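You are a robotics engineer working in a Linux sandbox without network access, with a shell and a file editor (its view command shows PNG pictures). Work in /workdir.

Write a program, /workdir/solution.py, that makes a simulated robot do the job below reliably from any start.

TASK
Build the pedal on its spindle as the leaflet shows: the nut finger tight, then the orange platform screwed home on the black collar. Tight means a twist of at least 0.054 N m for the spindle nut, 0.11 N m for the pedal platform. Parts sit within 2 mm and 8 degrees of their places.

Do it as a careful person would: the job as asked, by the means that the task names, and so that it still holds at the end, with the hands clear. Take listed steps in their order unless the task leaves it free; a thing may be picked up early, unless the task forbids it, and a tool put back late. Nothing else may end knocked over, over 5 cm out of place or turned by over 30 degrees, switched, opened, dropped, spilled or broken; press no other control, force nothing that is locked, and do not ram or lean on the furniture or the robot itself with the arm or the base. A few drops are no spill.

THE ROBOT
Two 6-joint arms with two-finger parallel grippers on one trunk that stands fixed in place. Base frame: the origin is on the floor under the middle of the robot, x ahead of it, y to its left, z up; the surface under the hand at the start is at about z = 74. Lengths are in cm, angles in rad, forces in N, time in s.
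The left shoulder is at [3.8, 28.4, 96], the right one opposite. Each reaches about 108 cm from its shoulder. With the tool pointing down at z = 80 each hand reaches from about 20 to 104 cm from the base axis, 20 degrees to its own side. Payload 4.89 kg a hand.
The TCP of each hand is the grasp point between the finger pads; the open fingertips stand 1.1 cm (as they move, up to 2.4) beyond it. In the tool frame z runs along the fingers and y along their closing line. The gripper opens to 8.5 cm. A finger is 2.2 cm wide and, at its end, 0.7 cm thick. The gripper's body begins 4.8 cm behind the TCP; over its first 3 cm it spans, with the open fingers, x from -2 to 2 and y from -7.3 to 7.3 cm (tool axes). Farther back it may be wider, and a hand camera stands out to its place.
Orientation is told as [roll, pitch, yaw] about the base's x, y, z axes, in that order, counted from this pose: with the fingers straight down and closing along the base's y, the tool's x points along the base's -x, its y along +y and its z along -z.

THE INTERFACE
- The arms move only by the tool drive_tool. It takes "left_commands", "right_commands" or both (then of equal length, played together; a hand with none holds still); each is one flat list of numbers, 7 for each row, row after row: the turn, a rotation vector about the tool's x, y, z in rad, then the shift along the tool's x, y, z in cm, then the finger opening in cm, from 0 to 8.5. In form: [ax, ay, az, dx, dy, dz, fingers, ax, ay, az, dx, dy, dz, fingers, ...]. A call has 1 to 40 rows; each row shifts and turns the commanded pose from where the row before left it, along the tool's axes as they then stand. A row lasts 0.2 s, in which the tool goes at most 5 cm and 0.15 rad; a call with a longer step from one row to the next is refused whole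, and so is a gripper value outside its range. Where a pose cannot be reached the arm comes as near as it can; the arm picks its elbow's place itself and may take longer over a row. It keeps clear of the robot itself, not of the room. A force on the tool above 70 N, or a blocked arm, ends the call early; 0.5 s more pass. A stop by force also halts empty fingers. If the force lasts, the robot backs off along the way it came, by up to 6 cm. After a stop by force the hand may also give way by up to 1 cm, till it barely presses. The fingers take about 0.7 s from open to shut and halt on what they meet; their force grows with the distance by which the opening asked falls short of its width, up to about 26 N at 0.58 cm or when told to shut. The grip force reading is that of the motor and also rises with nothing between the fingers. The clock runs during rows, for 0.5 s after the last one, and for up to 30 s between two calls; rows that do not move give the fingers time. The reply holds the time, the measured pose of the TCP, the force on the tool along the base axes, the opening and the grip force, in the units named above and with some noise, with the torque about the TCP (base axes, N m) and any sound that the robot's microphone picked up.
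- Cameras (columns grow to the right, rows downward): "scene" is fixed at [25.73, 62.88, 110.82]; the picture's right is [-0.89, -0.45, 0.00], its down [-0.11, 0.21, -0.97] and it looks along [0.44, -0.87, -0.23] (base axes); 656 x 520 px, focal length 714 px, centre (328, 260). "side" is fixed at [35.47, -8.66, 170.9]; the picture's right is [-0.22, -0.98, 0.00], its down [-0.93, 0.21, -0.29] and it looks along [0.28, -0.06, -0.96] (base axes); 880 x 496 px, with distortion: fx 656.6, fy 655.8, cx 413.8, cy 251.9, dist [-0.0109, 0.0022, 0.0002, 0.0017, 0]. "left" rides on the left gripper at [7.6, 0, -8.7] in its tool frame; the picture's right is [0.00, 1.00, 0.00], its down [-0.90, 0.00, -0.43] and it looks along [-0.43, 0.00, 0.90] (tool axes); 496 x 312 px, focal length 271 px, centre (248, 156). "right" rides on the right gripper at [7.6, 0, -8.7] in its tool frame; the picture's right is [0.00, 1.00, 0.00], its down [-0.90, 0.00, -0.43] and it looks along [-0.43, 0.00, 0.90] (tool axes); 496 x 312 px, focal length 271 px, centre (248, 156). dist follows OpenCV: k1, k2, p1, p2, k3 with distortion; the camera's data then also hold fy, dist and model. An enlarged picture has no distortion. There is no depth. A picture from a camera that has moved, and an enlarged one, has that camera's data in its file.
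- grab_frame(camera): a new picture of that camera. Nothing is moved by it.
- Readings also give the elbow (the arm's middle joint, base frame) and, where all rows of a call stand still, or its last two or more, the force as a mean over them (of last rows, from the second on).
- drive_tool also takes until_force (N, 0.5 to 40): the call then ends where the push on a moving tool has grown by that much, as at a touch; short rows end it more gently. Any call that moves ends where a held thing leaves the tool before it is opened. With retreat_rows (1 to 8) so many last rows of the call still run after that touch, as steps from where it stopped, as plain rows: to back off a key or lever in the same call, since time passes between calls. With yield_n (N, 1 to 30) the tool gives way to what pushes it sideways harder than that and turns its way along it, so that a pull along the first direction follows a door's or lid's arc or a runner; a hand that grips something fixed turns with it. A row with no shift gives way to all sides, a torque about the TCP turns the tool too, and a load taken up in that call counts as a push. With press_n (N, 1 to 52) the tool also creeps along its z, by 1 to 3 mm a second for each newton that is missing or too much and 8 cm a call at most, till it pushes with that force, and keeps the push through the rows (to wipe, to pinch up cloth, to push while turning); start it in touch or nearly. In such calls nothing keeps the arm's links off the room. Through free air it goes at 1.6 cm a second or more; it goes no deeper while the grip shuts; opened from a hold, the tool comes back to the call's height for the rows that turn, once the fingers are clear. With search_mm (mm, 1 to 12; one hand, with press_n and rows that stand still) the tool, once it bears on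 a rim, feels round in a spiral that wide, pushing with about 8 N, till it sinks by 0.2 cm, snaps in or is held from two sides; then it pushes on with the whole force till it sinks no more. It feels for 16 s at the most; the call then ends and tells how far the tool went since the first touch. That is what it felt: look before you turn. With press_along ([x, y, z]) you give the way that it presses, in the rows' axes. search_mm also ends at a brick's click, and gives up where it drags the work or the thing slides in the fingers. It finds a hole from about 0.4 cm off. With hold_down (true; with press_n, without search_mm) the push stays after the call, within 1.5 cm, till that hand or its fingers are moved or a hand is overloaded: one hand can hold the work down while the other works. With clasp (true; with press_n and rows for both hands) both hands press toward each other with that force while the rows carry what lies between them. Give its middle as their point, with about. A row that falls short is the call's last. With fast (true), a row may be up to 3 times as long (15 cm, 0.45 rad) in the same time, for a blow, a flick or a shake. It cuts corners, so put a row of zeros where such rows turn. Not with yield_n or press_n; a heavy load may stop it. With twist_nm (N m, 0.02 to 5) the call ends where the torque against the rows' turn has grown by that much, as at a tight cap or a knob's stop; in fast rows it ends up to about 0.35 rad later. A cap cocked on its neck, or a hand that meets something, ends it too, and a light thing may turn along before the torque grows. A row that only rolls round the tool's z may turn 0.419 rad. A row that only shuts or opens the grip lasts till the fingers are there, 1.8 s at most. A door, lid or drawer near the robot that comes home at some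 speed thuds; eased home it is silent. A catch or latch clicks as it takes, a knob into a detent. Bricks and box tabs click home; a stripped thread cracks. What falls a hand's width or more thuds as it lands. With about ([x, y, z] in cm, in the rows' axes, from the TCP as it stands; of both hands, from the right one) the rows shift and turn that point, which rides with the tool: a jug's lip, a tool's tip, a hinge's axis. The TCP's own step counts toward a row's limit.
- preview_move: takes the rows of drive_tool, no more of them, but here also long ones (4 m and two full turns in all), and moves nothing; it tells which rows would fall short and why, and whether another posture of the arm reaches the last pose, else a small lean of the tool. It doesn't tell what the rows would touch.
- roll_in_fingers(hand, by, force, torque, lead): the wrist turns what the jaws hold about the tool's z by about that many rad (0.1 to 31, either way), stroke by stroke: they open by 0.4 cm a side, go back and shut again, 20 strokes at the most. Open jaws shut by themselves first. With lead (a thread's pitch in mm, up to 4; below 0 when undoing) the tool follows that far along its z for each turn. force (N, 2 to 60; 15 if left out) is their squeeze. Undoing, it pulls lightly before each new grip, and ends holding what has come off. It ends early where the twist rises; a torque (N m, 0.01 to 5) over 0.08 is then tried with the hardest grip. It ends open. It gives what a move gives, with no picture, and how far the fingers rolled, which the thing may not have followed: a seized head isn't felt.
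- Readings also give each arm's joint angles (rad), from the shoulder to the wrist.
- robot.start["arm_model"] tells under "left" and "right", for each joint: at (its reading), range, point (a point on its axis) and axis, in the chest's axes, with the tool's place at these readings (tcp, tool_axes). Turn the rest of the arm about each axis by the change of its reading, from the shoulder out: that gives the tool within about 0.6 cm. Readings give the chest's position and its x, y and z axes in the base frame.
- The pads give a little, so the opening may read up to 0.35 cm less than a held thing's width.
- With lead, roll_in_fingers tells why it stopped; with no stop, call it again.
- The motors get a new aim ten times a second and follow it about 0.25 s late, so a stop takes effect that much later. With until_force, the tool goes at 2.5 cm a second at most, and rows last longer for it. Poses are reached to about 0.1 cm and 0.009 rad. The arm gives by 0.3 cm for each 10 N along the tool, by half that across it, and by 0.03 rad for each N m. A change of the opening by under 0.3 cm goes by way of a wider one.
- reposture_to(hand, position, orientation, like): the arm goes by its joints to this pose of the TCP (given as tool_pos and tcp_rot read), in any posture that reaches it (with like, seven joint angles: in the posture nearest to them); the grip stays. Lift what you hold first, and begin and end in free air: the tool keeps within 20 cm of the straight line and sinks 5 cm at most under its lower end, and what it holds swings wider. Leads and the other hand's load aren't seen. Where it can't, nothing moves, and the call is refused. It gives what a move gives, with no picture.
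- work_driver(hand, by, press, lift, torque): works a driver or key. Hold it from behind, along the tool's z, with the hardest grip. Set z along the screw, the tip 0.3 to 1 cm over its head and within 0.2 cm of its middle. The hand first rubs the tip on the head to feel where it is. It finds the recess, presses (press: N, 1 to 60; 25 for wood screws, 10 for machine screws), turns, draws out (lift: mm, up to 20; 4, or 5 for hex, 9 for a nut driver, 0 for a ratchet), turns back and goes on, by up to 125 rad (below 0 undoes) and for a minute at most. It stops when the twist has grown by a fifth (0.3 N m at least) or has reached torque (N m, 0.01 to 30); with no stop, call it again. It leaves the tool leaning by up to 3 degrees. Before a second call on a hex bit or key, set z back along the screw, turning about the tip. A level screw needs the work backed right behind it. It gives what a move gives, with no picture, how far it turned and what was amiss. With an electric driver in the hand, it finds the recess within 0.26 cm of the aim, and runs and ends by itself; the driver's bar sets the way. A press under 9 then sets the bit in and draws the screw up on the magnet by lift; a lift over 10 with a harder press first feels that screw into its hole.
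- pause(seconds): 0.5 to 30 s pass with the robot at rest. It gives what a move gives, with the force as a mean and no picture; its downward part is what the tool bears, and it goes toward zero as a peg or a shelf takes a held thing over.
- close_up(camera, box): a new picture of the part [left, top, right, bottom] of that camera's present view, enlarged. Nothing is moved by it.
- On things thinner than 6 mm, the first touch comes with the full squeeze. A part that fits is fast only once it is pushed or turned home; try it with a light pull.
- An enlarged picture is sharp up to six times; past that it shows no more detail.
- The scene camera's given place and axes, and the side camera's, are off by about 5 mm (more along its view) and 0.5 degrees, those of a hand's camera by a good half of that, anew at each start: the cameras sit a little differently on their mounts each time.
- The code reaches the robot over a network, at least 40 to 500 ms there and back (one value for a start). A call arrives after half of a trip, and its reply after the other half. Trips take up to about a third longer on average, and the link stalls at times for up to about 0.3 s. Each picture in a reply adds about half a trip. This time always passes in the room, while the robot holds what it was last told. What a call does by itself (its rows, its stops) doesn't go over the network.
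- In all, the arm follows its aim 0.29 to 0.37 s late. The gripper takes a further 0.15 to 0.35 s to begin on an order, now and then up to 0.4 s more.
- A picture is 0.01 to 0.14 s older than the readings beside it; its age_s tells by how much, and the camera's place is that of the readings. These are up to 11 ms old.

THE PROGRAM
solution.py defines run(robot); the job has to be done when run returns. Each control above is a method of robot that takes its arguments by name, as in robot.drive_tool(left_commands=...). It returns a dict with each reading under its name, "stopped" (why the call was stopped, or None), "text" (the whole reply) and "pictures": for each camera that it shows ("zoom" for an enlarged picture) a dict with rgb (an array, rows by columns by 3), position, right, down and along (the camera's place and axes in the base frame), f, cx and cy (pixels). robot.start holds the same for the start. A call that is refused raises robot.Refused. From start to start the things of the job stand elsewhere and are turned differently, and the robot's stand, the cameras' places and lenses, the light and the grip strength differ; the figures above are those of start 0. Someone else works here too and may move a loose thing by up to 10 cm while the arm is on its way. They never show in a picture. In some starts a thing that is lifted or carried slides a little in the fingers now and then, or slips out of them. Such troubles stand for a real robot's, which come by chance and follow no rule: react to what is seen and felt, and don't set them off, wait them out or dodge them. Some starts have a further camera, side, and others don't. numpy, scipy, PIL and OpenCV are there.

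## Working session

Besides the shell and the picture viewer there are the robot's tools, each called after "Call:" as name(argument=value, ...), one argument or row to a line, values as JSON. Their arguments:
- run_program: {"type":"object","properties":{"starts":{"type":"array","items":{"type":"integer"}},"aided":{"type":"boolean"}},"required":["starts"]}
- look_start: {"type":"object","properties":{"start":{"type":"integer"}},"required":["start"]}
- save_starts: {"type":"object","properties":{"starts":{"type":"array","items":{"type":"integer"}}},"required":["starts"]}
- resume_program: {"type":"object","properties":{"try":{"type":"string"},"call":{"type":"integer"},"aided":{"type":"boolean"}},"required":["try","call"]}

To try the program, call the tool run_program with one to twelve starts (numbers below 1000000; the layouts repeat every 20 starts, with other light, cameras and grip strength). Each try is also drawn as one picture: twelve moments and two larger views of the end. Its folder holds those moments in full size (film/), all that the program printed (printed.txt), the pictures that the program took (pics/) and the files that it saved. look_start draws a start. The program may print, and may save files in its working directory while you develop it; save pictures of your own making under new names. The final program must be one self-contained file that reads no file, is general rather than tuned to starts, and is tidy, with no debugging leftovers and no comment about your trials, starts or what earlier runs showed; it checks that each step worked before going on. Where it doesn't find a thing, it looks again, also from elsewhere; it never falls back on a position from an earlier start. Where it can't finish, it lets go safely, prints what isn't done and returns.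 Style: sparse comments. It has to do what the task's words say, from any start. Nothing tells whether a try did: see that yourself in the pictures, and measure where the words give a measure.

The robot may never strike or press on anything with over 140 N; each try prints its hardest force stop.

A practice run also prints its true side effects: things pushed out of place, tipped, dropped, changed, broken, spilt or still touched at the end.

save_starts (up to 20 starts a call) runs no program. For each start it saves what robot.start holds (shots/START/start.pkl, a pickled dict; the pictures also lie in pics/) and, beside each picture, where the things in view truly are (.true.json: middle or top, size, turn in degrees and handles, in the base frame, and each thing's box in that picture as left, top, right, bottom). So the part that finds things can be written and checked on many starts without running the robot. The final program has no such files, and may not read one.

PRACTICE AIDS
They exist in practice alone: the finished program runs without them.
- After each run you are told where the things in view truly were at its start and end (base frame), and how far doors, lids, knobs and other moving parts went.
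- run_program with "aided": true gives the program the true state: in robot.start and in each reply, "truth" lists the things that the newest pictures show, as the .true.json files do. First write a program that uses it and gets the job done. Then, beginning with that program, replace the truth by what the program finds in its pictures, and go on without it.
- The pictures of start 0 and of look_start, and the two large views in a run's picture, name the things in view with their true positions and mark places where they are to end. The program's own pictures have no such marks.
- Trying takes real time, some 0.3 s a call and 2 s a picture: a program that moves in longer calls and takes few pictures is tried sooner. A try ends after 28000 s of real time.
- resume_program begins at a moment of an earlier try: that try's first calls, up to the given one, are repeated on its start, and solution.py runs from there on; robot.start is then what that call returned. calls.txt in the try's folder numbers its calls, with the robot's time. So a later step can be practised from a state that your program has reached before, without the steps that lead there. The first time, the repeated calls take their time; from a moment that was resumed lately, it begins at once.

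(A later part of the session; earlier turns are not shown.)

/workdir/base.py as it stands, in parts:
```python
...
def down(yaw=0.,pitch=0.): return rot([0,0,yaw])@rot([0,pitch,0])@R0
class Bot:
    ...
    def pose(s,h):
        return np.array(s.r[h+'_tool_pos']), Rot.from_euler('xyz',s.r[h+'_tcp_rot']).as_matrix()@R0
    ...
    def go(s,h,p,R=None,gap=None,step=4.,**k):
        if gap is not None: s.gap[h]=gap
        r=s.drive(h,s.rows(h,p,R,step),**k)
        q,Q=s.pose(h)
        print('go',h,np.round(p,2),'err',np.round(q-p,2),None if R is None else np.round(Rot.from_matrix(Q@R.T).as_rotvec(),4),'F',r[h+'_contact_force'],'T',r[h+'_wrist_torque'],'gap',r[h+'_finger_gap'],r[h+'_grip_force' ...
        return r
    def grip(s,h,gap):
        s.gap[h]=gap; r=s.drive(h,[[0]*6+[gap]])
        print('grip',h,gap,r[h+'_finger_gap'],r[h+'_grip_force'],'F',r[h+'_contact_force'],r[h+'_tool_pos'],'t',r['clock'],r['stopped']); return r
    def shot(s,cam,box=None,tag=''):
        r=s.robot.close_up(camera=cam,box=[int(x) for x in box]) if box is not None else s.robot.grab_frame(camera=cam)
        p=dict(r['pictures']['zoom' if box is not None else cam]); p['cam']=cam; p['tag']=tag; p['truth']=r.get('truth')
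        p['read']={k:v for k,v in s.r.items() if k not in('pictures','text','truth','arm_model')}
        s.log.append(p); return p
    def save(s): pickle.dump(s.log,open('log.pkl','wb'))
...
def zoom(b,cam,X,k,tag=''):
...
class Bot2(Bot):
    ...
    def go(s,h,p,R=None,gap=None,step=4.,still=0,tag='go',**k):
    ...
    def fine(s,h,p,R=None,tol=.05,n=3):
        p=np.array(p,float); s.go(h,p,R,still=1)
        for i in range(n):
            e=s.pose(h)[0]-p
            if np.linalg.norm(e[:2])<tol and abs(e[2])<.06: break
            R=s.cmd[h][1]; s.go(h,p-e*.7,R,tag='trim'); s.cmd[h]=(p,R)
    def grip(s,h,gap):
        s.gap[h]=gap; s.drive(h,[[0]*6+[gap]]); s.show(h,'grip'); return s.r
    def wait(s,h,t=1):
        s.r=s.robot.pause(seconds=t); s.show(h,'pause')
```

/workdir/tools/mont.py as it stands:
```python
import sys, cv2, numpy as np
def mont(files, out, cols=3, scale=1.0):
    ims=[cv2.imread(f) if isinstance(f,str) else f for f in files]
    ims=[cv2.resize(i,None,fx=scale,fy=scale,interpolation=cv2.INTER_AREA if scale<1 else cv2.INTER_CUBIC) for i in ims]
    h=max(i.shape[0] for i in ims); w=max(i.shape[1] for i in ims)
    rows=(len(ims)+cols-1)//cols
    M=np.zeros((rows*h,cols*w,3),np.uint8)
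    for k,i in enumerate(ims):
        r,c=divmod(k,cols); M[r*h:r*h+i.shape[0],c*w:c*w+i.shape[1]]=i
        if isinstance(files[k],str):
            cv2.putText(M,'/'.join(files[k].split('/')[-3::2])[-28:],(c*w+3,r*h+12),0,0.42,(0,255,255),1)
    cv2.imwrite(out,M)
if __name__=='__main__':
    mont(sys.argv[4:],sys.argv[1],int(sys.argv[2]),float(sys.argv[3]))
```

View /workdir/view/a.png

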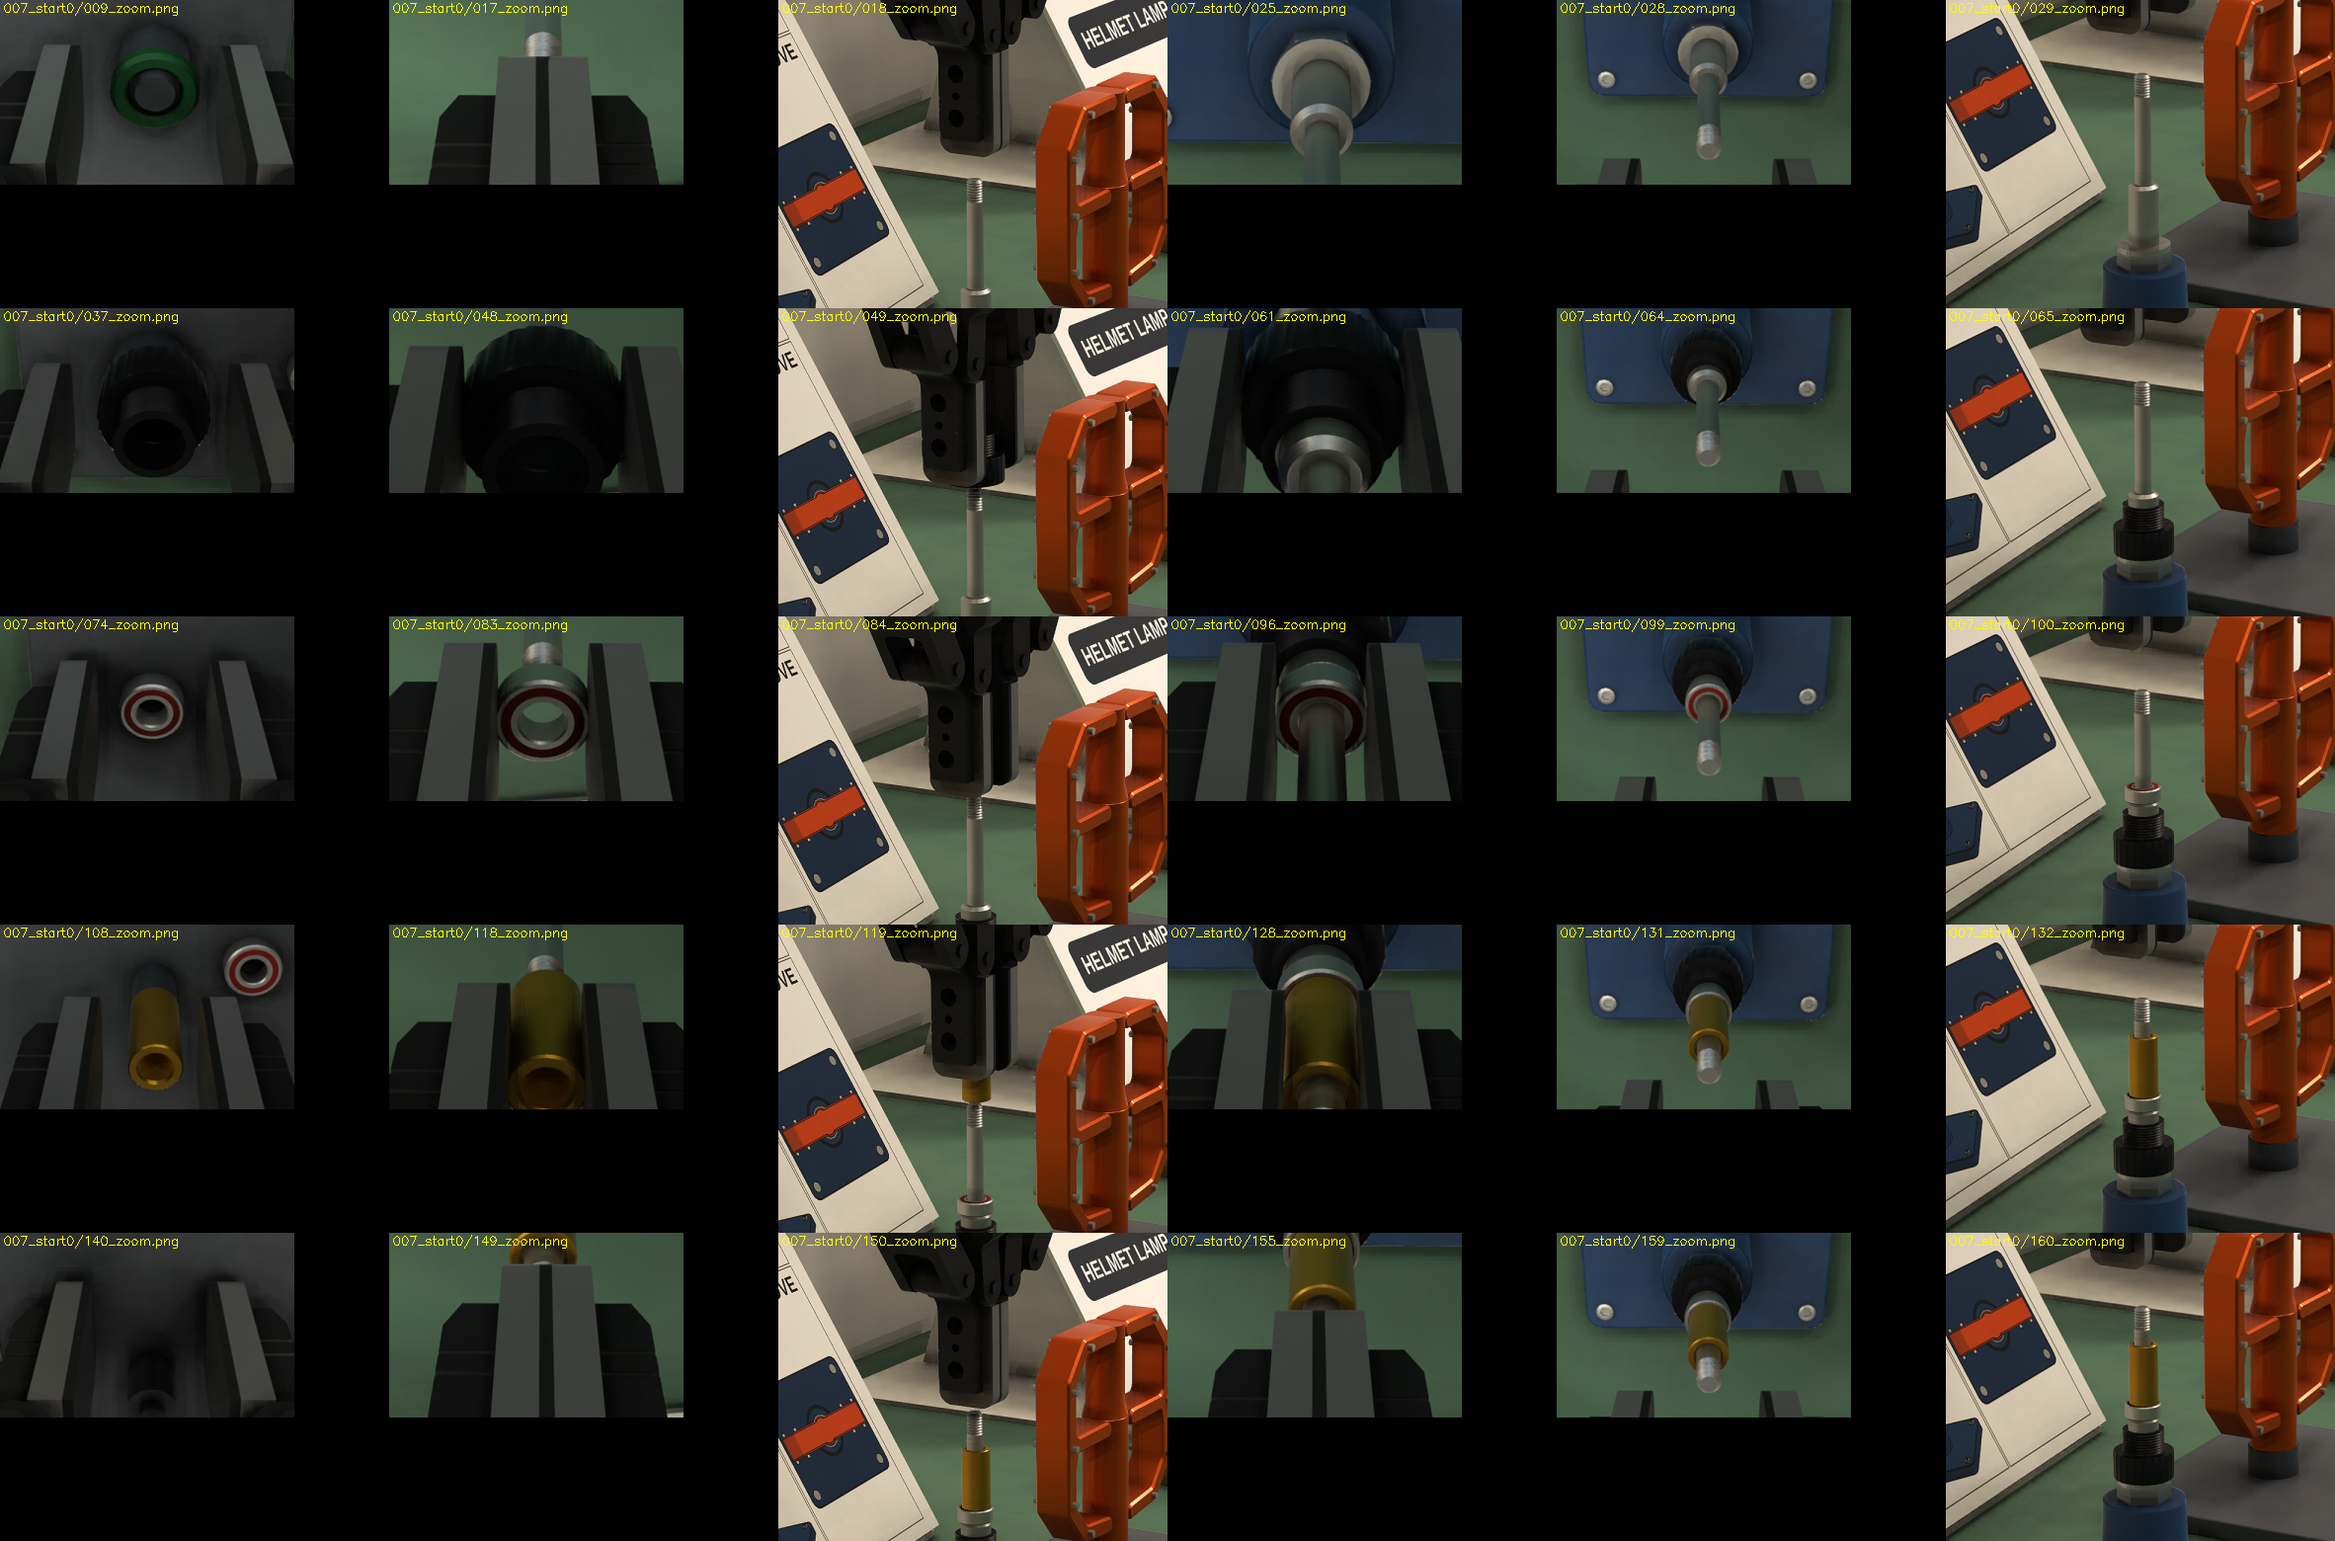

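```bash
cd /workdir; d=$(ls -d runs/* | tail -1); head -32 $d/printed.txt | cut -c1-260; grep -A12 '= bearing' $d/printed.txt | cut -c1-200
```

```text
go      r t1 at [ 55.13 -44.95 110.08] [0.13 0.05 0.08] rpy [0.003, -0.002, 0.0] F [0.6, -0.7, 0.1] T [0.04, 0.01, 0.01] gap 8.53 0.1  []
===== seal
go      l t3 at [63.12  6.36 91.77] [-0.07 -0.14 -0.23] rpy [-0.002, 0.004, 0.002] F [0.1, -1.3, -0.8] T [0.02, -0.03, 0.0] gap 2.71 0.1  []
go      l t5 at [63.08  6.59 80.22] [-0.11  0.09 -0.19] rpy [-0.003, 0.002, 0.002] F [-0.1, 0.1, 0.4] T [0.0, -0.01, -0.01] gap 2.71 0.1  []
go      l t6 at [63.23  6.58 78.47] [0.04 0.08 0.01] rpy [-0.003, 0.002, 0.002] F [0.2, 0.6, 0.1] T [-0.02, -0.02, 0.04] gap 2.71 0.1  []
trim    l t7 at [63.23  6.57 78.48] [0.07 0.13 0.03] rpy [-0.003, 0.002, 0.002] F [0.6, -0.5, -0.4] T [0.02, -0.02, 0.0] gap 2.71 0.1  []
trim    l t7 at [63.18  6.44 78.45] [ 0.02 -0.01  0.  ] rpy [-0.003, 0.002, 0.002] F [0.8, 0.7, -0.5] T [0.03, 0.0, -0.01] gap 2.71 0.1  []
trim    l t8 at [63.18  6.44 78.45] [-0.02 -0.1  -0.02] rpy [-0.003, 0.002, 0.002] F [0.1, 0.4, -0.6] T [0.01, -0.01, 0.0] gap 2.71 0.0  []
grip    l t10 at [63.26  6.44 79.22]  rpy [-0.003, -0.004, 0.002] F [-0.58, 2.66, 8.04] T [0.05, 0.03, 0.04] gap 0.0 16.2  []
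go      l t11 at [63.04  6.52 80.43] [-0.15  0.02 -1.79] rpy [-0.003, 0.002, 0.002] F [-1.0, 0.0, -0.7] T [0.01, 0.02, 0.03] gap 0.0 19.6 stopped in row 4 (left hand): the held thing left the tool; the commanded pose is now the measured one []
go      l t12 at [63.17  6.57 90.96] [-0.02  0.07 -0.04] rpy [-0.003, 0.0, 0.002] F [0.6, 0.5, -0.3] T [-0.03, 0.02, 0.0] gap 0.0 20.1  []
go      l t14 at [ 69.07 -11.77  90.51] [-0.1   0.2   0.01] rpy [-0.002, 0.002, 0.002] F [0.0, -0.7, -0.1] T [-0.02, 0.0, 0.0] gap 0.0 20.0  []
go      l t15 at [ 69.14 -11.89  90.19] [-0.03  0.08  0.02] rpy [-0.003, 0.002, 0.002] F [0.4, -0.4, 0.1] T [0.0, 0.02, 0.0] gap 0.0 19.9  []
trim    l t16 at [ 69.19 -11.97  90.16] [-0.    0.06  0.  ] rpy [-0.003, 0.002, 0.002] F [0.4, -0.3, 0.3] T [0.0, 0.0, 0.01] gap 0.0 19.4  []
ins     l t18 at [ 69.17 -11.97  89.35] [ 0.    0.   -0.02] rpy [-0.003, 0.002, 0.002] F [-0.5, -0.5, -0.2] T [-0.01, -0.01, -0.02] gap 0.0 19.8  []
pause   l t19 at [ 69.17 -11.98  89.37]  rpy [-0.003, 0.002, 0.002] F [-0.09, 0.16, -0.22] T [0.01, 0.0, 0.04] gap 0.0 19.8  []
   bottom 86.15
ins     l t21 at [ 69.2  -12.02  89.08] [ 0.03 -0.05  2.86] rpy [-0.003, 0.002, 0.002] F [0.1, -0.1, 1.3] T [0.01, 0.0, -0.01] gap 0.0 19.8 stopped in row 5 (left hand): the force on the tool changed by as much as was asked; the commanded pose now lies on the 
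pause   l t22 at [ 69.2  -12.01  89.08]  rpy [-0.003, 0.002, 0.002] F [-0.04, -0.16, 0.46] T [-0.03, 0.01, 0.03] gap 0.0 20.2  []
   bottom 85.86
grip    l t24 at [ 69.2  -12.01  89.08]  rpy [-0.003, 0.002, 0.002] F [0.01, -0.07, 0.01] T [-0.02, 0.01, 0.0] gap 2.61 0.1  []
go      l t25 at [ 69.22 -12.01  91.04] [ 0.05 -0.04  0.04] rpy [-0.003, 0.002, 0.002] F [-0.6, 0.0, -0.6] T [0.0, 0.01, -0.03] gap 2.61 0.1  []
===== collar
go      l t26 at [72.95  1.49 92.13] [ 0.02 -0.01  0.13] rpy [-0.007, 0.002, 0.002] F [-0.9, 0.1, 0.1] T [-0.02, 0.02, 0.0] gap 3.09 0.1  []
go      l t28 at [72.99  1.6  80.47] [0.06 0.1  0.06] rpy [-0.003, 0.001, 0.002] F [-0.8, -0.4, -0.1] T [0.0, 0.02, 0.02] gap 3.09 0.1  []
go      l t29 at [72.96  1.47 78.78] [ 0.03 -0.03  0.12] rpy [-0.003, 0.001, 0.002] F [0.1, -0.3, 1.1] T [0.0, -0.02, 0.01] gap 3.09 0.1  []
trim    l t30 at [72.89  1.45 78.59] [-0.02 -0.07  0.01] rpy [-0.003, 0.001, 0.002] F [0.5, -0.5, 0.0] T [0.03, 0.01, 0.0] gap 3.09 0.1  []
trim    l t30 at [72.95  1.47 78.6 ] [-0.01 -0.07 -0.11] rpy [-0.003, 0.001, 0.002] F [-0.7, -0.2, 0.5] T [0.0, 0.02, 0.01] gap 3.09 0.0  []
trim    l t31 at [72.96  1.48 78.69] [ 0.04 -0.04 -0.01] rpy [-0.003, 0.001, 0.002] F [-0.6, 0.4, -0.2] T [0.01, 0.05, 0.0] gap 3.09 0.0  []
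grip    l t33 at [72.93  1.56 78.7 ]  rpy [-0.003, 0.001, 0.002] F [-0.16, 0.01, 0.34] T [-0.01, -0.02, -0.01] gap 2.18 26.0  []
go      l t34 at [73.01  1.55 81.68] [ 0.08  0.05 -0.02] rpy [-0.003, 0.001, 0.002] F [0.4, 0.0, -1.0] T [0.0, 0.0, 0.02] gap 2.18 26.3  []
go      l t36 at [72.97  1.74 90.91] [ 0.04  0.24 -0.09] rpy [-0.003, 0.001, 0.002] F [-0.2, 0.4, 0.0] T [-0.03, 0.01, 0.0] gap 2.18 25.5  []
===== bearing
go      l t61 at [67.01  0.93 91.77] [ 0.11 -0.08 -0.23] rpy [-0.007, 0.0, 0.002] F [0.6, -0.7, -0.3] T [0.0, -0.03, 0.0] gap 2.21 0.0  []
go      l t63 at [66.9   0.85 79.  ] [ 0.   -0.16 -0.21] rpy [-0.003, 0.002, 0.002] F [0.3, 0.1, -0.3] T [-0.04, 0.0, 0.0] gap 2.21 0.1  []
go      l t64 at [67.01  0.88 77.2 ] [ 0.11 -0.13 -0.09] rpy [-0.003, 0.0, 0.002] F [-0.6, -0.1, 4.4] T [0.07, 0.01, -0.01] gap 2.21 0.1  []
trim    l t65 at [66.91  0.94 77.2 ] [ 0.09 -0.16 -0.15] rpy [-0.003, 0.0, 0.002] F [0.9, -0.8, 2.0] T [0.0, -0.01, 0.01] gap 2.21 0.0  []
trim    l t66 at [66.85  1.02 77.21] [-0.04 -0.04 -0.14] rpy [-0.003, 0.002, 0.002] F [-0.2, -0.2, -0.1] T [0.02, 0.0, 0.0] gap 2.21 0.0  []
trim    l t66 at [66.83  1.03 77.32] [-0.11  0.03 -0.03] rpy [-0.003, 0.0, 0.002] F [0.5, -0.4, 0.7] T [0.03, 0.01, 0.0] gap 2.21 0.1  []
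grip    l t68 at [66.83  1.03 77.31]  rpy [-0.003, 0.002, 0.002] F [-0.06, -0.06, -0.13] T [0.0, -0.01, -0.03] gap 1.28 26.2  []
go      l t69 at [66.9   1.12 80.35] [0.   0.11 0.04] rpy [-0.003, 0.0, 0.002] F [-0.6, 0.2, -1.0] T [0.03, -0.02, -0.02] gap 1.28 25.8  []
go      l t70 at [66.75  1.2  90.97] [-0.15  0.19 -0.03] rpy [-0.003, 0.002, 0.002] F [0.3, -0.2, 0.1] T [0.01, 0.0, 0.04] gap 1.28 25.8  []
go      l t72 at [ 69.   -11.85  90.3 ] [-0.17  0.12 -0.2 ] rpy [-0.003, 0.002, 0.002] F [0.0, -0.5, 0.6] T [0.01, 0.0, 0.0] gap 1.28 25.7  []
go      l t73 at [ 69.09 -11.92  89.37] [-0.08  0.05 -0.09] rpy [-0.003, 0.002, 0.002] F [-0.7, 0.1, 0.3] T [-0.02, 0.02, 0.02] gap 1.28 25.6  []
trim    l t74 at [ 69.16 -11.88  89.48] [-0.07  0.12 -0.04] rpy [-0.003, 0.002, 0.002] F [0.0, -0.5, 0.1] T [-0.04, -0.01, 0.01] gap 1.28 25.9  []
--
===== bearing
go      l t125 at [72.89  5.   91.86] [-0.11 -0.15 -0.14] rpy [-0.002, 0.007, 1.569] F [0.1, -0.6, 0.2] T [-0.02, 0.0, 0.01] gap 2.26 0.1  []
go      l t127 at [72.98  5.07 79.01] [-0.02 -0.08 -0.2 ] rpy [0.0, 0.005, 1.566] F [0.5, 0.4, -0.7] T [0.0, -0.01, -0.02] gap 2.26 0.0  []
go      l t128 at [72.86  5.01 77.19] [-0.14 -0.14 -0.1 ] rpy [-0.002, 0.005, 1.566] F [-0.3, 0.6, 3.4] T [0.01, 0.03, 0.01] gap 2.26 0.3  []
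trim    l t129 at [72.95  5.05 77.22] [-0.15 -0.2  -0.14] rpy [0.0, 0.005, 1.566] F [-0.1, 0.0, 0.8] T [-0.03, 0.01, -0.01] gap 2.26 0.1  []
trim    l t130 at [73.02  5.22 77.31] [-0.02 -0.   -0.03] rpy [-0.002, 0.005, 1.566] F [-0.1, 0.1, 0.1] T [0.0, -0.01, -0.02] gap 2.26 0.0  []
trim    l t130 at [73.02  5.21 77.3 ] [0.03 0.11 0.02] rpy [-0.002, 0.005, 1.566] F [0.2, -0.4, 0.1] T [0.01, 0.0, -0.02] gap 2.26 0.1  []
grip    l t132 at [72.99  5.21 77.3 ]  rpy [-0.002, 0.005, 1.576] F [-0.39, 0.0, 0.09] T [-0.01, 0.01, 0.03] gap 0.85 25.8  []
go      l t134 at [73.12  5.14 79.25] [ 0.12 -0.01 -1.05] rpy [-0.005, 0.011, 1.574] F [0.1, -0.3, 0.4] T [0.05, 0.05, 0.02] gap 0.01 18.1 stopped in row 4 (left hand): the held thing left the tool; t
go      l t135 at [72.98  5.4  91.03] [-0.02  0.25  0.03] rpy [-0.007, 0.011, 1.574] F [-0.7, 0.1, -0.6] T [0.02, -0.01, 0.02] gap 0.01 18.4  []
go      l t138 at [ 69.12 -11.98  90.62] [-0.05 -0.01  0.12] rpy [0.002, 0.0, 0.0] F [-0.9, -0.1, 0.4] T [0.03, -0.03, 0.0] gap 0.01 18.1  []
go      l t139 at [ 69.09 -11.99  89.45] [-0.08 -0.02  0.  ] rpy [0.002, 0.0, 0.003] F [-0.4, 0.8, -0.7] T [0.01, -0.02, -0.01] gap 0.01 18.3  []
trim    l t140 at [ 69.21 -11.95  89.47] [-0.02  0.01  0.02] rpy [0.002, 0.0, 0.003] F [0.0, -1.1, 0.1] T [-0.02, 0.0, 0.01] gap 0.01 19.3  []
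```

View /workdir/runs/007_start0/film.png

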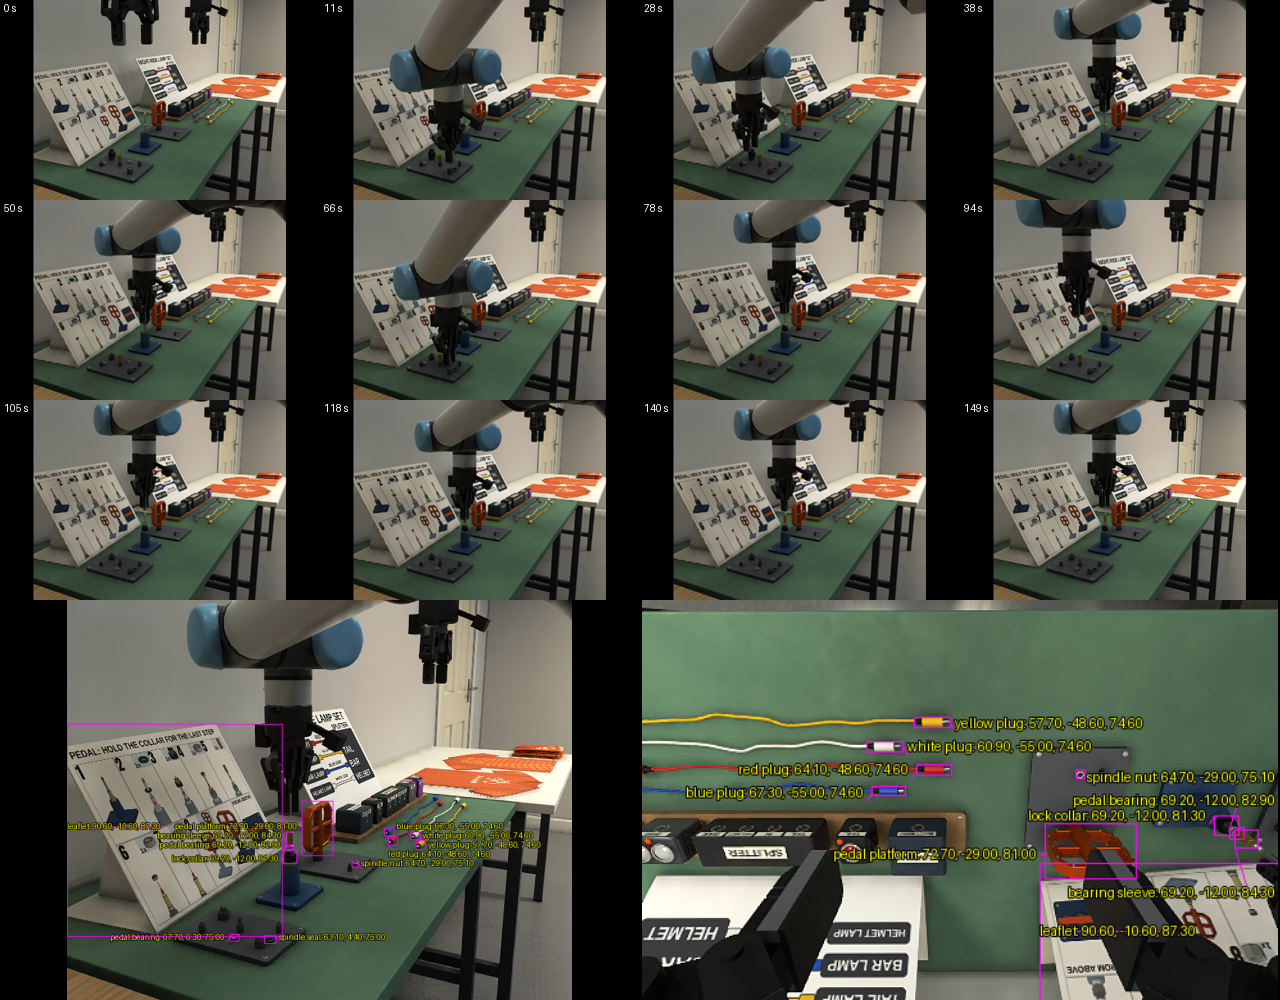

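```bash
cd /workdir; cat > solution.py <<'EOF'
import sys,os; sys.path.insert(0,'/workdir')
from base import *
def run(robot):
    b=Bot2(robot); h='left'; T=2.41
    xy=[63.19,6.5]; z0=76
    b.go(h,[*xy,90],down(0),gap=2.7); b.go(h,[*xy,z0+T+1])
    for up,asks in [(-.3,[1.55,1.2,0]),(-.1,[1.55,1.2,0]),(.05,[1.6,1.3,0])]:
        b.fine(h,[*xy,z0+up+T],n=2)
        for a in asks:
            b.grip(h,a); p=zoom(b,'scene',[*xy,76.3],6)
            print([(t['name'],t['centre'],t['tilt']) for t in p['truth'] if 'seal' in t['name'] or 'pedal b' in t['name']])
        zoom(b,h,[*xy,76.2],6)
        b.grip(h,2.7)
    b.save()
EOF
```

```text
(no output)
```

Call:
run_program(
  starts=[0],
  aided=true,
)

```text
start 0: the program ran to its end; ended at 27 s after 32 calls; force stops 0; side effects: none; picture: runs/008_start0/film.png
truly, at the start (base frame, cm): spindle seal middle [63.2, 6.5, 76.2], turned -90.0 degrees; lock collar middle [72.9, 1.5, 76.9], turned -95.0 degrees; pedal bearing middle [66.9, 1.0, 75.0], turned -82.0 degrees; pedal bearing middle [73.0, 5.2, 75.0], turned -80.0 degrees; bearing sleeve middle [68.2, 4.0, 77.1], turned -90.0 degrees; spindle nut middle [64.7, -29.0, 75.1], turned -90.0 degrees; pedal platform middle [72.7, -29.0, 81.0], turned -90.0 degrees; yellow plug middle [57.7, -48.6, 74.6], turned 0.0 degrees; red plug middle [64.1, -48.6, 74.6], turned 0.0 degrees; white plug middle [60.9, -55.0, 74.6], turned 0.0 degrees; blue plug middle [67.3, -55.0, 74.6], turned 0.0 degrees
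truly, at the end (base frame, cm): spindle seal middle [63.2, 6.5, 76.2], turned -90.0 degrees; lock collar middle [72.9, 1.5, 76.9], turned -95.0 degrees; pedal bearing middle [66.9, 1.0, 75.0], turned -82.0 degrees; pedal bearing middle [73.0, 5.2, 75.0], turned -80.0 degrees; bearing sleeve middle [68.2, 4.0, 77.1], turned -90.0 degrees; spindle nut middle [64.7, -29.0, 75.1], turned -90.0 degrees; pedal platform middle [72.7, -29.0, 81.0], turned -90.0 degrees; leaflet middle [90.6, -10.6, 87.3], turned -84.0 degrees; yellow plug middle [57.7, -48.6, 74.6], turned 0.0 degrees; red plug middle [64.1, -48.6, 74.6], turned 0.0 degrees; white plug middle [60.9, -55.0, 74.6], turned 0.0 degrees; blue plug middle [67.3, -55.0, 74.6], turned 0.0 degrees
0 at [63.24  6.45 78.16]  rpy [0.0, -0.002, 0.002] F [0.05, -0.07, 0.18] T [0.01, 0.01, 0.01] gap 1.78 25.5  []
[('spindle seal', [63.2, 6.5, 76.2], 0), ('pedal bearing', [66.9, 1.0, 75.0], 0), ('pedal bearing', [73.0, 5.2, 75.0], 0)]
grip    l t12 at [63.24  6.45 78.16]  rpy [0.0, -0.002, 0.002] F [0.01, 0.04, 0.1] T [-0.04, 0.0, -0.03] gap 2.69 0.1  []
go      l t13 at [63.23  6.49 78.37] [ 0.04 -0.01  0.06] rpy [0.0, -0.002, 0.002] F [-0.4, 0.2, 0.5] T [0.02, 0.0, -0.03] gap 2.69 0.0  []
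trim    l t14 at [63.23  6.49 78.36] [ 0.07 -0.02  0.09] rpy [0.0, -0.002, 0.002] F [0.4, -0.7, 0.0] T [0.0, 0.02, 0.0] gap 2.69 0.1  []
grip    l t15 at [63.21  6.49 78.26]  rpy [0.0, -0.002, 0.002] F [-0.01, 0.19, 0.03] T [-0.03, 0.02, 0.02] gap 1.79 8.0  []
[('spindle seal', [63.2, 6.5, 76.3], 2), ('pedal bearing', [66.9, 1.0, 75.0], 0), ('pedal bearing', [73.0, 5.2, 75.0], 0)]
grip    l t16 at [63.21  6.49 78.26]  rpy [0.0, -0.002, 0.002] F [-0.01, 0.12, -0.11] T [0.01, 0.0, 0.0] gap 1.79 25.9  []
[('spindle seal', [63.2, 6.5, 76.3], 2), ('pedal bearing', [66.9, 1.0, 75.0], 0), ('pedal bearing', [73.0, 5.2, 75.0], 0)]
grip    l t17 at [63.21  6.49 78.26]  rpy [0.0, -0.002, 0.002] F [-0.05, -0.32, 0.09] T [-0.01, -0.02, 0.0] gap 1.79 26.5  []
[('spindle seal', [63.2, 6.5, 76.3], 2), ('pedal bearing', [66.9, 1.0, 75.0], 0), ('pedal bearing', [73.0, 5.2, 75.0], 0)]
grip    l t19 at [63.21  6.49 78.26]  rpy [0.0, -0.002, 0.002] F [-0.07, -0.1, 0.18] T [-0.03, 0.01, 0.0] gap 2.71 0.0  []
go      l t20 at [63.22  6.47 78.49] [ 0.03 -0.03  0.03] rpy [0.0, -0.002, 0.002] F [0.4, -0.1, 0.1] T [0.01, -0.01, -0.01] gap 2.71 0.0  []
grip    l t22 at [63.22  6.47 78.49]  rpy [0.0, -0.002, 0.002] F [0.02, -0.09, 0.15] T [-0.03, 0.01, 0.03] gap 1.86 7.2  []
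[('spindle seal', [63.2, 6.5, 76.4], 6), ('pedal bearing', [66.9, 1.0, 75.0], 0), ('pedal bearing', [73.0, 5.2, 75.0], 0)]
grip    l t23 at [63.22  6.47 78.49]  rpy [0.0, -0.002, 0.002] F [0.16, -0.1, 0.07] T [0.02, 0.0, 0.0] gap 1.86 16.9  []
[('spindle seal', [63.2, 6.5, 76.4], 6), ('pedal bearing', [66.9, 1.0, 75.0], 0), ('pedal bearing', [73.0, 5.2, 75.0], 0)]
grip    l t25 at [63.22  6.47 78.49]  rpy [0.0, -0.002, 0.002] F [0.26, -0.11, 0.11] T [0.02, 0.01, 0.0] gap 1.86 25.4  []
[('spindle seal', [63.2, 6.5, 76.4], 6), ('pedal bearing', [66.9, 1.0, 75.0], 0), ('pedal bearing', [73.0, 5.2, 75.0], 0)]
grip    l t26 at [63.22  6.47 78.49]  rpy [0.0, -0.002, 0.002] F [-0.01, 0.18, 0.25] T [0.01, -0.02, 0.01] gap 2.72 0.1  []
```

```bash
cd /workdir; d=$(ls -d runs/* | tail -1); grep -v '^go\|^trim' $d/printed.txt | cut -c1-200; python3 tools/mont.py view/a.png 4 .7 $(ls $d/pics/*zoom.png | sort)
```

```text
grip    l t8 at [63.24  6.45 78.16]  rpy [0.0, -0.002, 0.002] F [0.2, 0.01, -0.09] T [-0.02, 0.0, -0.03] gap 1.78 7.8  []
[('spindle seal', [63.2, 6.5, 76.2], 0), ('pedal bearing', [66.9, 1.0, 75.0], 0), ('pedal bearing', [73.0, 5.2, 75.0], 0)]
grip    l t9 at [63.24  6.45 78.16]  rpy [0.0, -0.002, 0.002] F [0.19, -0.12, 0.02] T [0.0, 0.0, -0.01] gap 1.78 25.1  []
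[('spindle seal', [63.2, 6.5, 76.2], 0), ('pedal bearing', [66.9, 1.0, 75.0], 0), ('pedal bearing', [73.0, 5.2, 75.0], 0)]
grip    l t10 at [63.24  6.45 78.16]  rpy [0.0, -0.002, 0.002] F [0.05, -0.07, 0.18] T [0.01, 0.01, 0.01] gap 1.78 25.5  []
[('spindle seal', [63.2, 6.5, 76.2], 0), ('pedal bearing', [66.9, 1.0, 75.0], 0), ('pedal bearing', [73.0, 5.2, 75.0], 0)]
grip    l t12 at [63.24  6.45 78.16]  rpy [0.0, -0.002, 0.002] F [0.01, 0.04, 0.1] T [-0.04, 0.0, -0.03] gap 2.69 0.1  []
grip    l t15 at [63.21  6.49 78.26]  rpy [0.0, -0.002, 0.002] F [-0.01, 0.19, 0.03] T [-0.03, 0.02, 0.02] gap 1.79 8.0  []
[('spindle seal', [63.2, 6.5, 76.3], 2), ('pedal bearing', [66.9, 1.0, 75.0], 0), ('pedal bearing', [73.0, 5.2, 75.0], 0)]
grip    l t16 at [63.21  6.49 78.26]  rpy [0.0, -0.002, 0.002] F [-0.01, 0.12, -0.11] T [0.01, 0.0, 0.0] gap 1.79 25.9  []
[('spindle seal', [63.2, 6.5, 76.3], 2), ('pedal bearing', [66.9, 1.0, 75.0], 0), ('pedal bearing', [73.0, 5.2, 75.0], 0)]
grip    l t17 at [63.21  6.49 78.26]  rpy [0.0, -0.002, 0.002] F [-0.05, -0.32, 0.09] T [-0.01, -0.02, 0.0] gap 1.79 26.5  []
[('spindle seal', [63.2, 6.5, 76.3], 2), ('pedal bearing', [66.9, 1.0, 75.0], 0), ('pedal bearing', [73.0, 5.2, 75.0], 0)]
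grip    l t19 at [63.21  6.49 78.26]  rpy [0.0, -0.002, 0.002] F [-0.07, -0.1, 0.18] T [-0.03, 0.01, 0.0] gap 2.71 0.0  []
grip    l t22 at [63.22  6.47 78.49]  rpy [0.0, -0.002, 0.002] F [0.02, -0.09, 0.15] T [-0.03, 0.01, 0.03] gap 1.86 7.2  []
[('spindle seal', [63.2, 6.5, 76.4], 6), ('pedal bearing', [66.9, 1.0, 75.0], 0), ('pedal bearing', [73.0, 5.2, 75.0], 0)]
grip    l t23 at [63.22  6.47 78.49]  rpy [0.0, -0.002, 0.002] F [0.16, -0.1, 0.07] T [0.02, 0.0, 0.0] gap 1.86 16.9  []
[('spindle seal', [63.2, 6.5, 76.4], 6), ('pedal bearing', [66.9, 1.0, 75.0], 0), ('pedal bearing', [73.0, 5.2, 75.0], 0)]
grip    l t25 at [63.22  6.47 78.49]  rpy [0.0, -0.002, 0.002] F [0.26, -0.11, 0.11] T [0.02, 0.01, 0.0] gap 1.86 25.4  []
[('spindle seal', [63.2, 6.5, 76.4], 6), ('pedal bearing', [66.9, 1.0, 75.0], 0), ('pedal bearing', [73.0, 5.2, 75.0], 0)]
grip    l t26 at [63.22  6.47 78.49]  rpy [0.0, -0.002, 0.002] F [-0.01, 0.18, 0.25] T [0.01, -0.02, 0.01] gap 2.72 0.1  []
```

View /workdir/view/a.png

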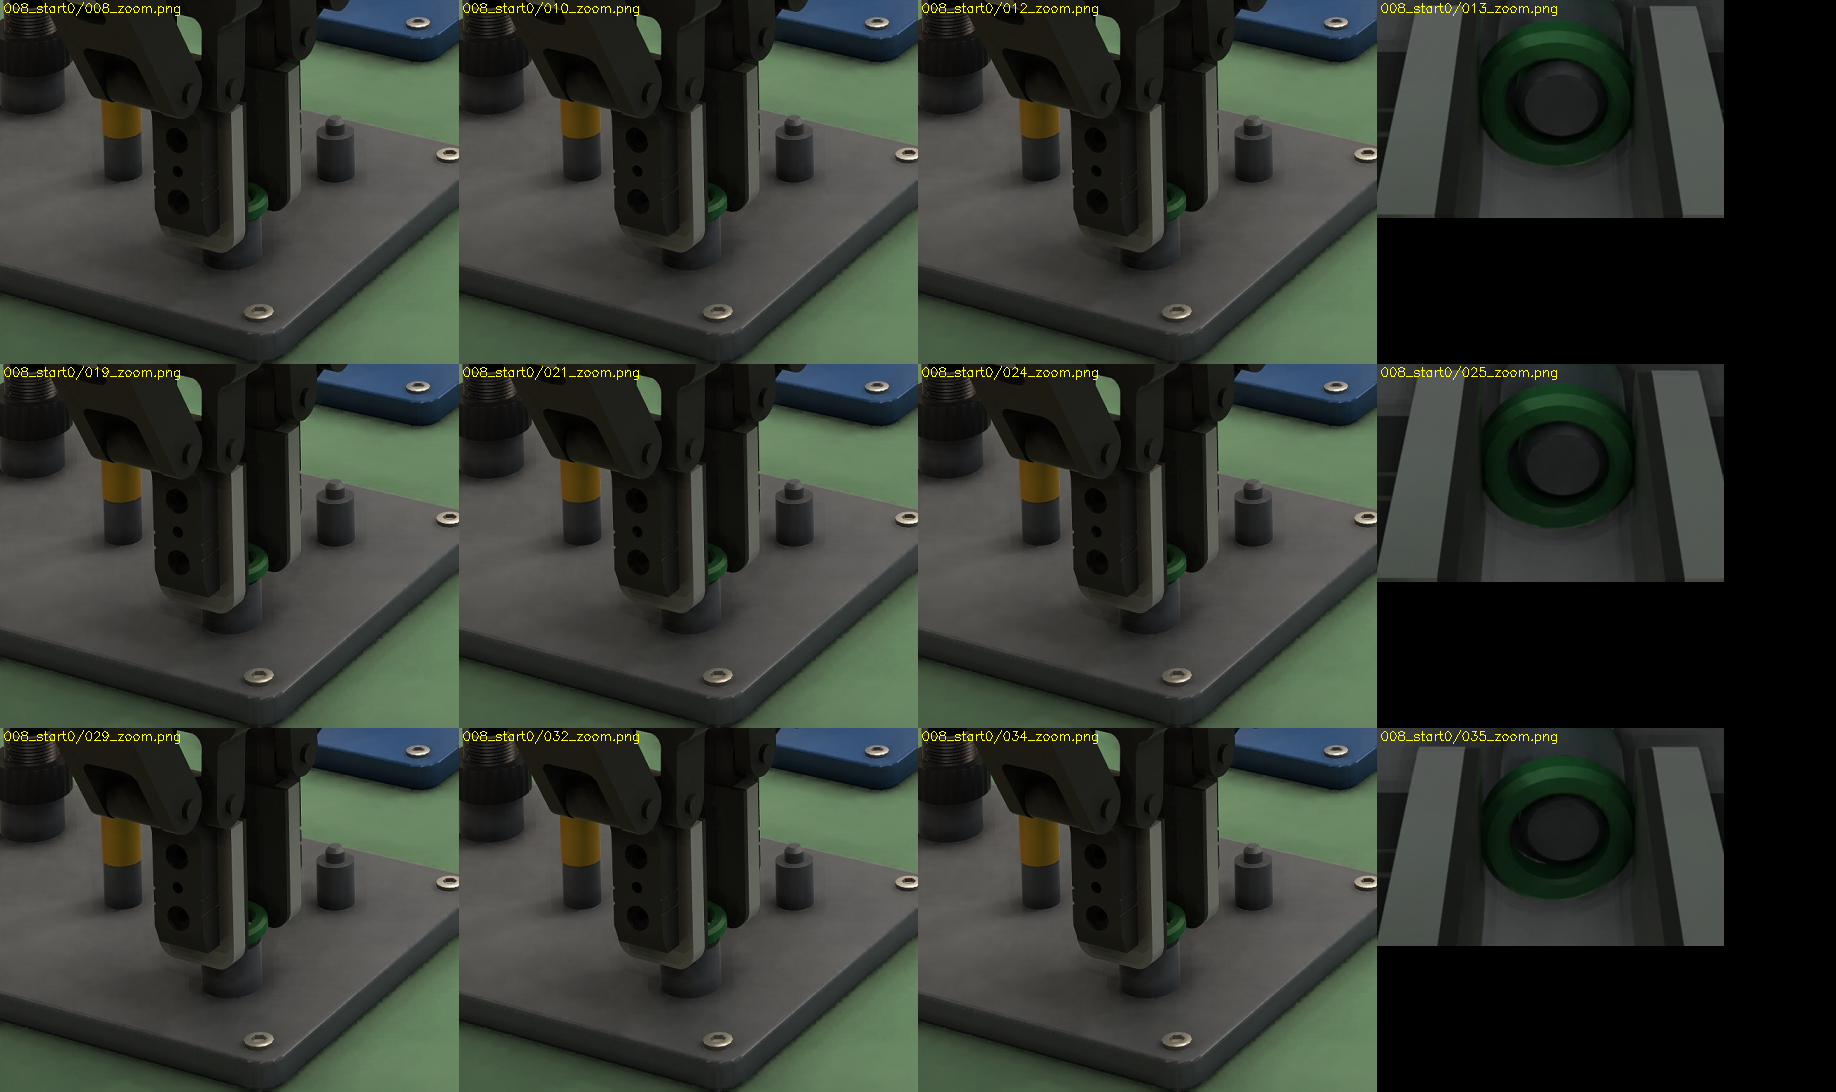

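```bash
cd /workdir; cat > solution.py <<'EOF'
import sys,os; sys.path.insert(0,'/workdir')
from base import *
def run(robot):
    b=Bot2(robot); h='left'; T=2.41
    S=np.array([69.17,-11.97])
    def truth(cam='side'):
        p=b.shot(cam); t=[(t['name'],t['centre'],t['yaw'],t['tilt']) for t in p['truth'] if 'plug' not in t['name'] and 'leaf' not in t['name']]; print(t); return t
    b.go('right',[55,-45,110],down(0))
    for name,xy,z0,od,up,yaw,seat in [('seal',[63.19,6.5],76,1.8,-.25,0,80.35),('collar',[72.93,1.5],76,2.2,.25,0,80.75),('bearing',[66.9,1.01],74.8,1.3,.08,0,82.6),('sleeve',[68.19,4.0],76,1.,1.,0,83.1),('bearing',None,74.8,1.3,.08,1.57,85.3),('nut',[64.66,-28.98],74.8,1.0,.2,0,86.5)]:
        print('=====',name)
        t=truth('scene')
        if xy is None: xy=[q[1][:2] for q in t if q[0]=='pedal bearing' and q[1][2]<77][0]
        if name=='nut':
            b.go(h,[55,20,105]); h='right'; yaw=1.57
        R=down(yaw)
        b.go(h,[*xy,92],R,gap=od+.9); b.go(h,[*xy,z0+T+2],R)
        b.fine(h,[*xy,z0+up+T],n=2); zoom(b,h,[*xy,z0],4)
        b.grip(h,od-.25); b.grip(h,0); up=b.pose(h)[0][2]-T-z0
        b.go(h,[*xy,z0+up+T+3],step=1); b.go(h,[*xy,91]); 
        b.go(h,[*S,90.5],down(0)); b.fine(h,[*S,86.65+.3+T+up],n=2); zoom(b,h,[*S,86.9],6)
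        r=b.go(h,[*S,seat-.6+T+up],step=.2,until_force=8,tag='ins'); b.wait(h); print('   bottom',b.pose(h)[0][2]-T-up)
        zoom(b,h,[*S,seat],6)
        if name=='nut': break
        b.grip(h,od+.8); b.go(h,[*S,91],step=2)
    zoom(b,'scene',[*S,84],6); truth('scene')
    b.save()
EOF
```

```text
(no output)
```

Call:
run_program(
  starts=[0],
  aided=true,
)

```text
start 0: the program ran to its end; ended at 160 s after 125 calls; force stops 0; side effects: pd nut is still touched; picture: runs/009_start0/film.png
truly, at the start (base frame, cm): spindle seal middle [63.2, 6.5, 76.2], turned -90.0 degrees; lock collar middle [72.9, 1.5, 76.9], turned -95.0 degrees; pedal bearing middle [66.9, 1.0, 75.0], turned -82.0 degrees; pedal bearing middle [73.0, 5.2, 75.0], turned -80.0 degrees; bearing sleeve middle [68.2, 4.0, 77.1], turned -90.0 degrees; spindle nut middle [64.7, -29.0, 75.1], turned -90.0 degrees; pedal platform middle [72.7, -29.0, 81.0], turned -90.0 degrees; yellow plug middle [57.7, -48.6, 74.6], turned 0.0 degrees; red plug middle [64.1, -48.6, 74.6], turned 0.0 degrees; white plug middle [60.9, -55.0, 74.6], turned 0.0 degrees; blue plug middle [67.3, -55.0, 74.6], turned 0.0 degrees
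truly, at the end (base frame, cm): spindle seal middle [69.2, -12.0, 80.6], turned -87.0 degrees; lock collar middle [69.2, -12.0, 81.7], turned -99.0 degrees; pedal bearing middle [69.2, -12.0, 82.9], turned -84.0 degrees; pedal bearing middle [69.2, -12.0, 85.6], turned -169.0 degrees; bearing sleeve middle [69.2, -11.9, 84.3], turned -93.0 degrees; spindle nut middle [69.2, -12.0, 86.8], turned 153.0 degrees; pedal platform middle [72.7, -29.0, 81.0], turned -90.0 degrees; leaflet middle [90.6, -10.6, 87.3], turned -84.0 degrees; red plug middle [64.1, -48.6, 74.6], turned 0.0 degrees; yellow plug middle [57.7, -48.6, 74.6], turned 0.0 degrees
74 -28.79  79.26] [0.08 0.19 0.05] rpy [-0.003, 0.002, 1.569] F [0.1, 0.5, 0.5] T [0.02, -0.02, 0.02] gap 1.91 0.1  []
go      r t144 at [ 64.81 -28.94  77.42] [0.15 0.04 0.01] rpy [-0.003, 0.002, 1.569] F [0.2, -0.1, -0.2] T [0.04, -0.01, 0.01] gap 1.91 0.0  []
trim    r t145 at [ 64.67 -28.9   77.44] [0.12 0.11 0.04] rpy [-0.003, 0.002, 1.569] F [-0.5, -0.3, 0.2] T [0.03, -0.02, -0.01] gap 1.91 0.1  []
trim    r t146 at [ 64.67 -28.91  77.44] [0.02 0.13 0.05] rpy [-0.003, 0.002, 1.569] F [-0.7, 0.5, -0.3] T [0.01, 0.02, 0.02] gap 1.91 0.1  []
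grip    r t147 at [ 64.58 -28.95  77.45]  rpy [-0.003, 0.002, 1.569] F [0.08, 0.06, 0.05] T [-0.03, -0.04, -0.02] gap 1.17 13.2  []
grip    r t148 at [ 64.58 -28.95  77.45]  rpy [-0.003, 0.002, 1.569] F [0.0, 0.01, -0.3] T [0.02, -0.01, -0.02] gap 1.17 23.3  []
go      r t150 at [ 64.65 -29.04  80.43] [-0.01 -0.06 -0.02] rpy [-0.003, 0.002, 1.569] F [-0.3, -0.7, -0.1] T [-0.02, 0.02, 0.01] gap 1.17 23.0  []
go      r t151 at [ 64.7  -28.89  91.1 ] [0.04 0.09 0.1 ] rpy [-0.003, 0.002, 1.569] F [0.3, 0.4, 0.9] T [-0.01, 0.01, -0.01] gap 1.17 22.8  []
go      r t154 at [ 69.12 -11.98  90.38] [-0.05 -0.01 -0.12] rpy [0.004, -0.002, 0.004] F [0.2, 0.1, -0.3] T [0.0, 0.01, 0.01] gap 1.01 25.5  []
go      r t155 at [ 69.12 -12.02  89.54] [-0.05 -0.05 -0.06] rpy [0.004, -0.002, 0.005] F [1.1, 0.7, 0.5] T [0.01, -0.03, -0.03] gap 1.01 25.7  []
trim    r t156 at [ 69.13 -12.02  89.55] [-0.08 -0.08 -0.09] rpy [0.004, -0.002, 0.005] F [0.8, 0.7, 0.3] T [0.02, -0.03, 0.0] gap 1.01 25.6  []
trim    r t157 at [ 69.15 -11.88  89.63] [-0.05  0.06 -0.01] rpy [0.004, -0.002, 0.005] F [-0.5, 0.6, -0.4] T [0.01, 0.01, 0.0] gap 1.01 26.0  []
ins     r t158 at [ 69.16 -11.98  89.24] [-0.01 -0.01  0.69] rpy [0.004, -0.002, 0.005] F [0.1, -0.4, 1.2] T [0.0, 0.0, 0.0] gap 1.02 25.8 stopped in row 5 (right hand): the force on the tool changed by as much as was asked; the commanded pose now lies on the row's line, as far along as the tool got []
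pause   r t160 at [ 69.16 -11.97  89.24]  rpy [0.0, -0.003, 0.005] F [1.15, -2.11, 0.08] T [-0.08, -0.05, 0.02] gap 0.98 25.8  []
   bottom 86.58999999999999
[('spindle seal', [69.2, -12.0, 80.6], -87.0, 0), ('lock collar', [69.2, -12.0, 81.7], -99.0, 0), ('pedal bearing', [69.2, -12.0, 82.9], -84.0, 0), ('pedal bearing', [69.2, -12.0, 85.6], -169.0, 0), ('bearing sleeve', [69.2, -11.9, 84.3], -93.0, 0), ('spindle nut', [69.2, -12.0, 86.8], 153.0, 0), ('pedal platform', [72.7, -29.0, 81.0], -90.0, 0)]
```

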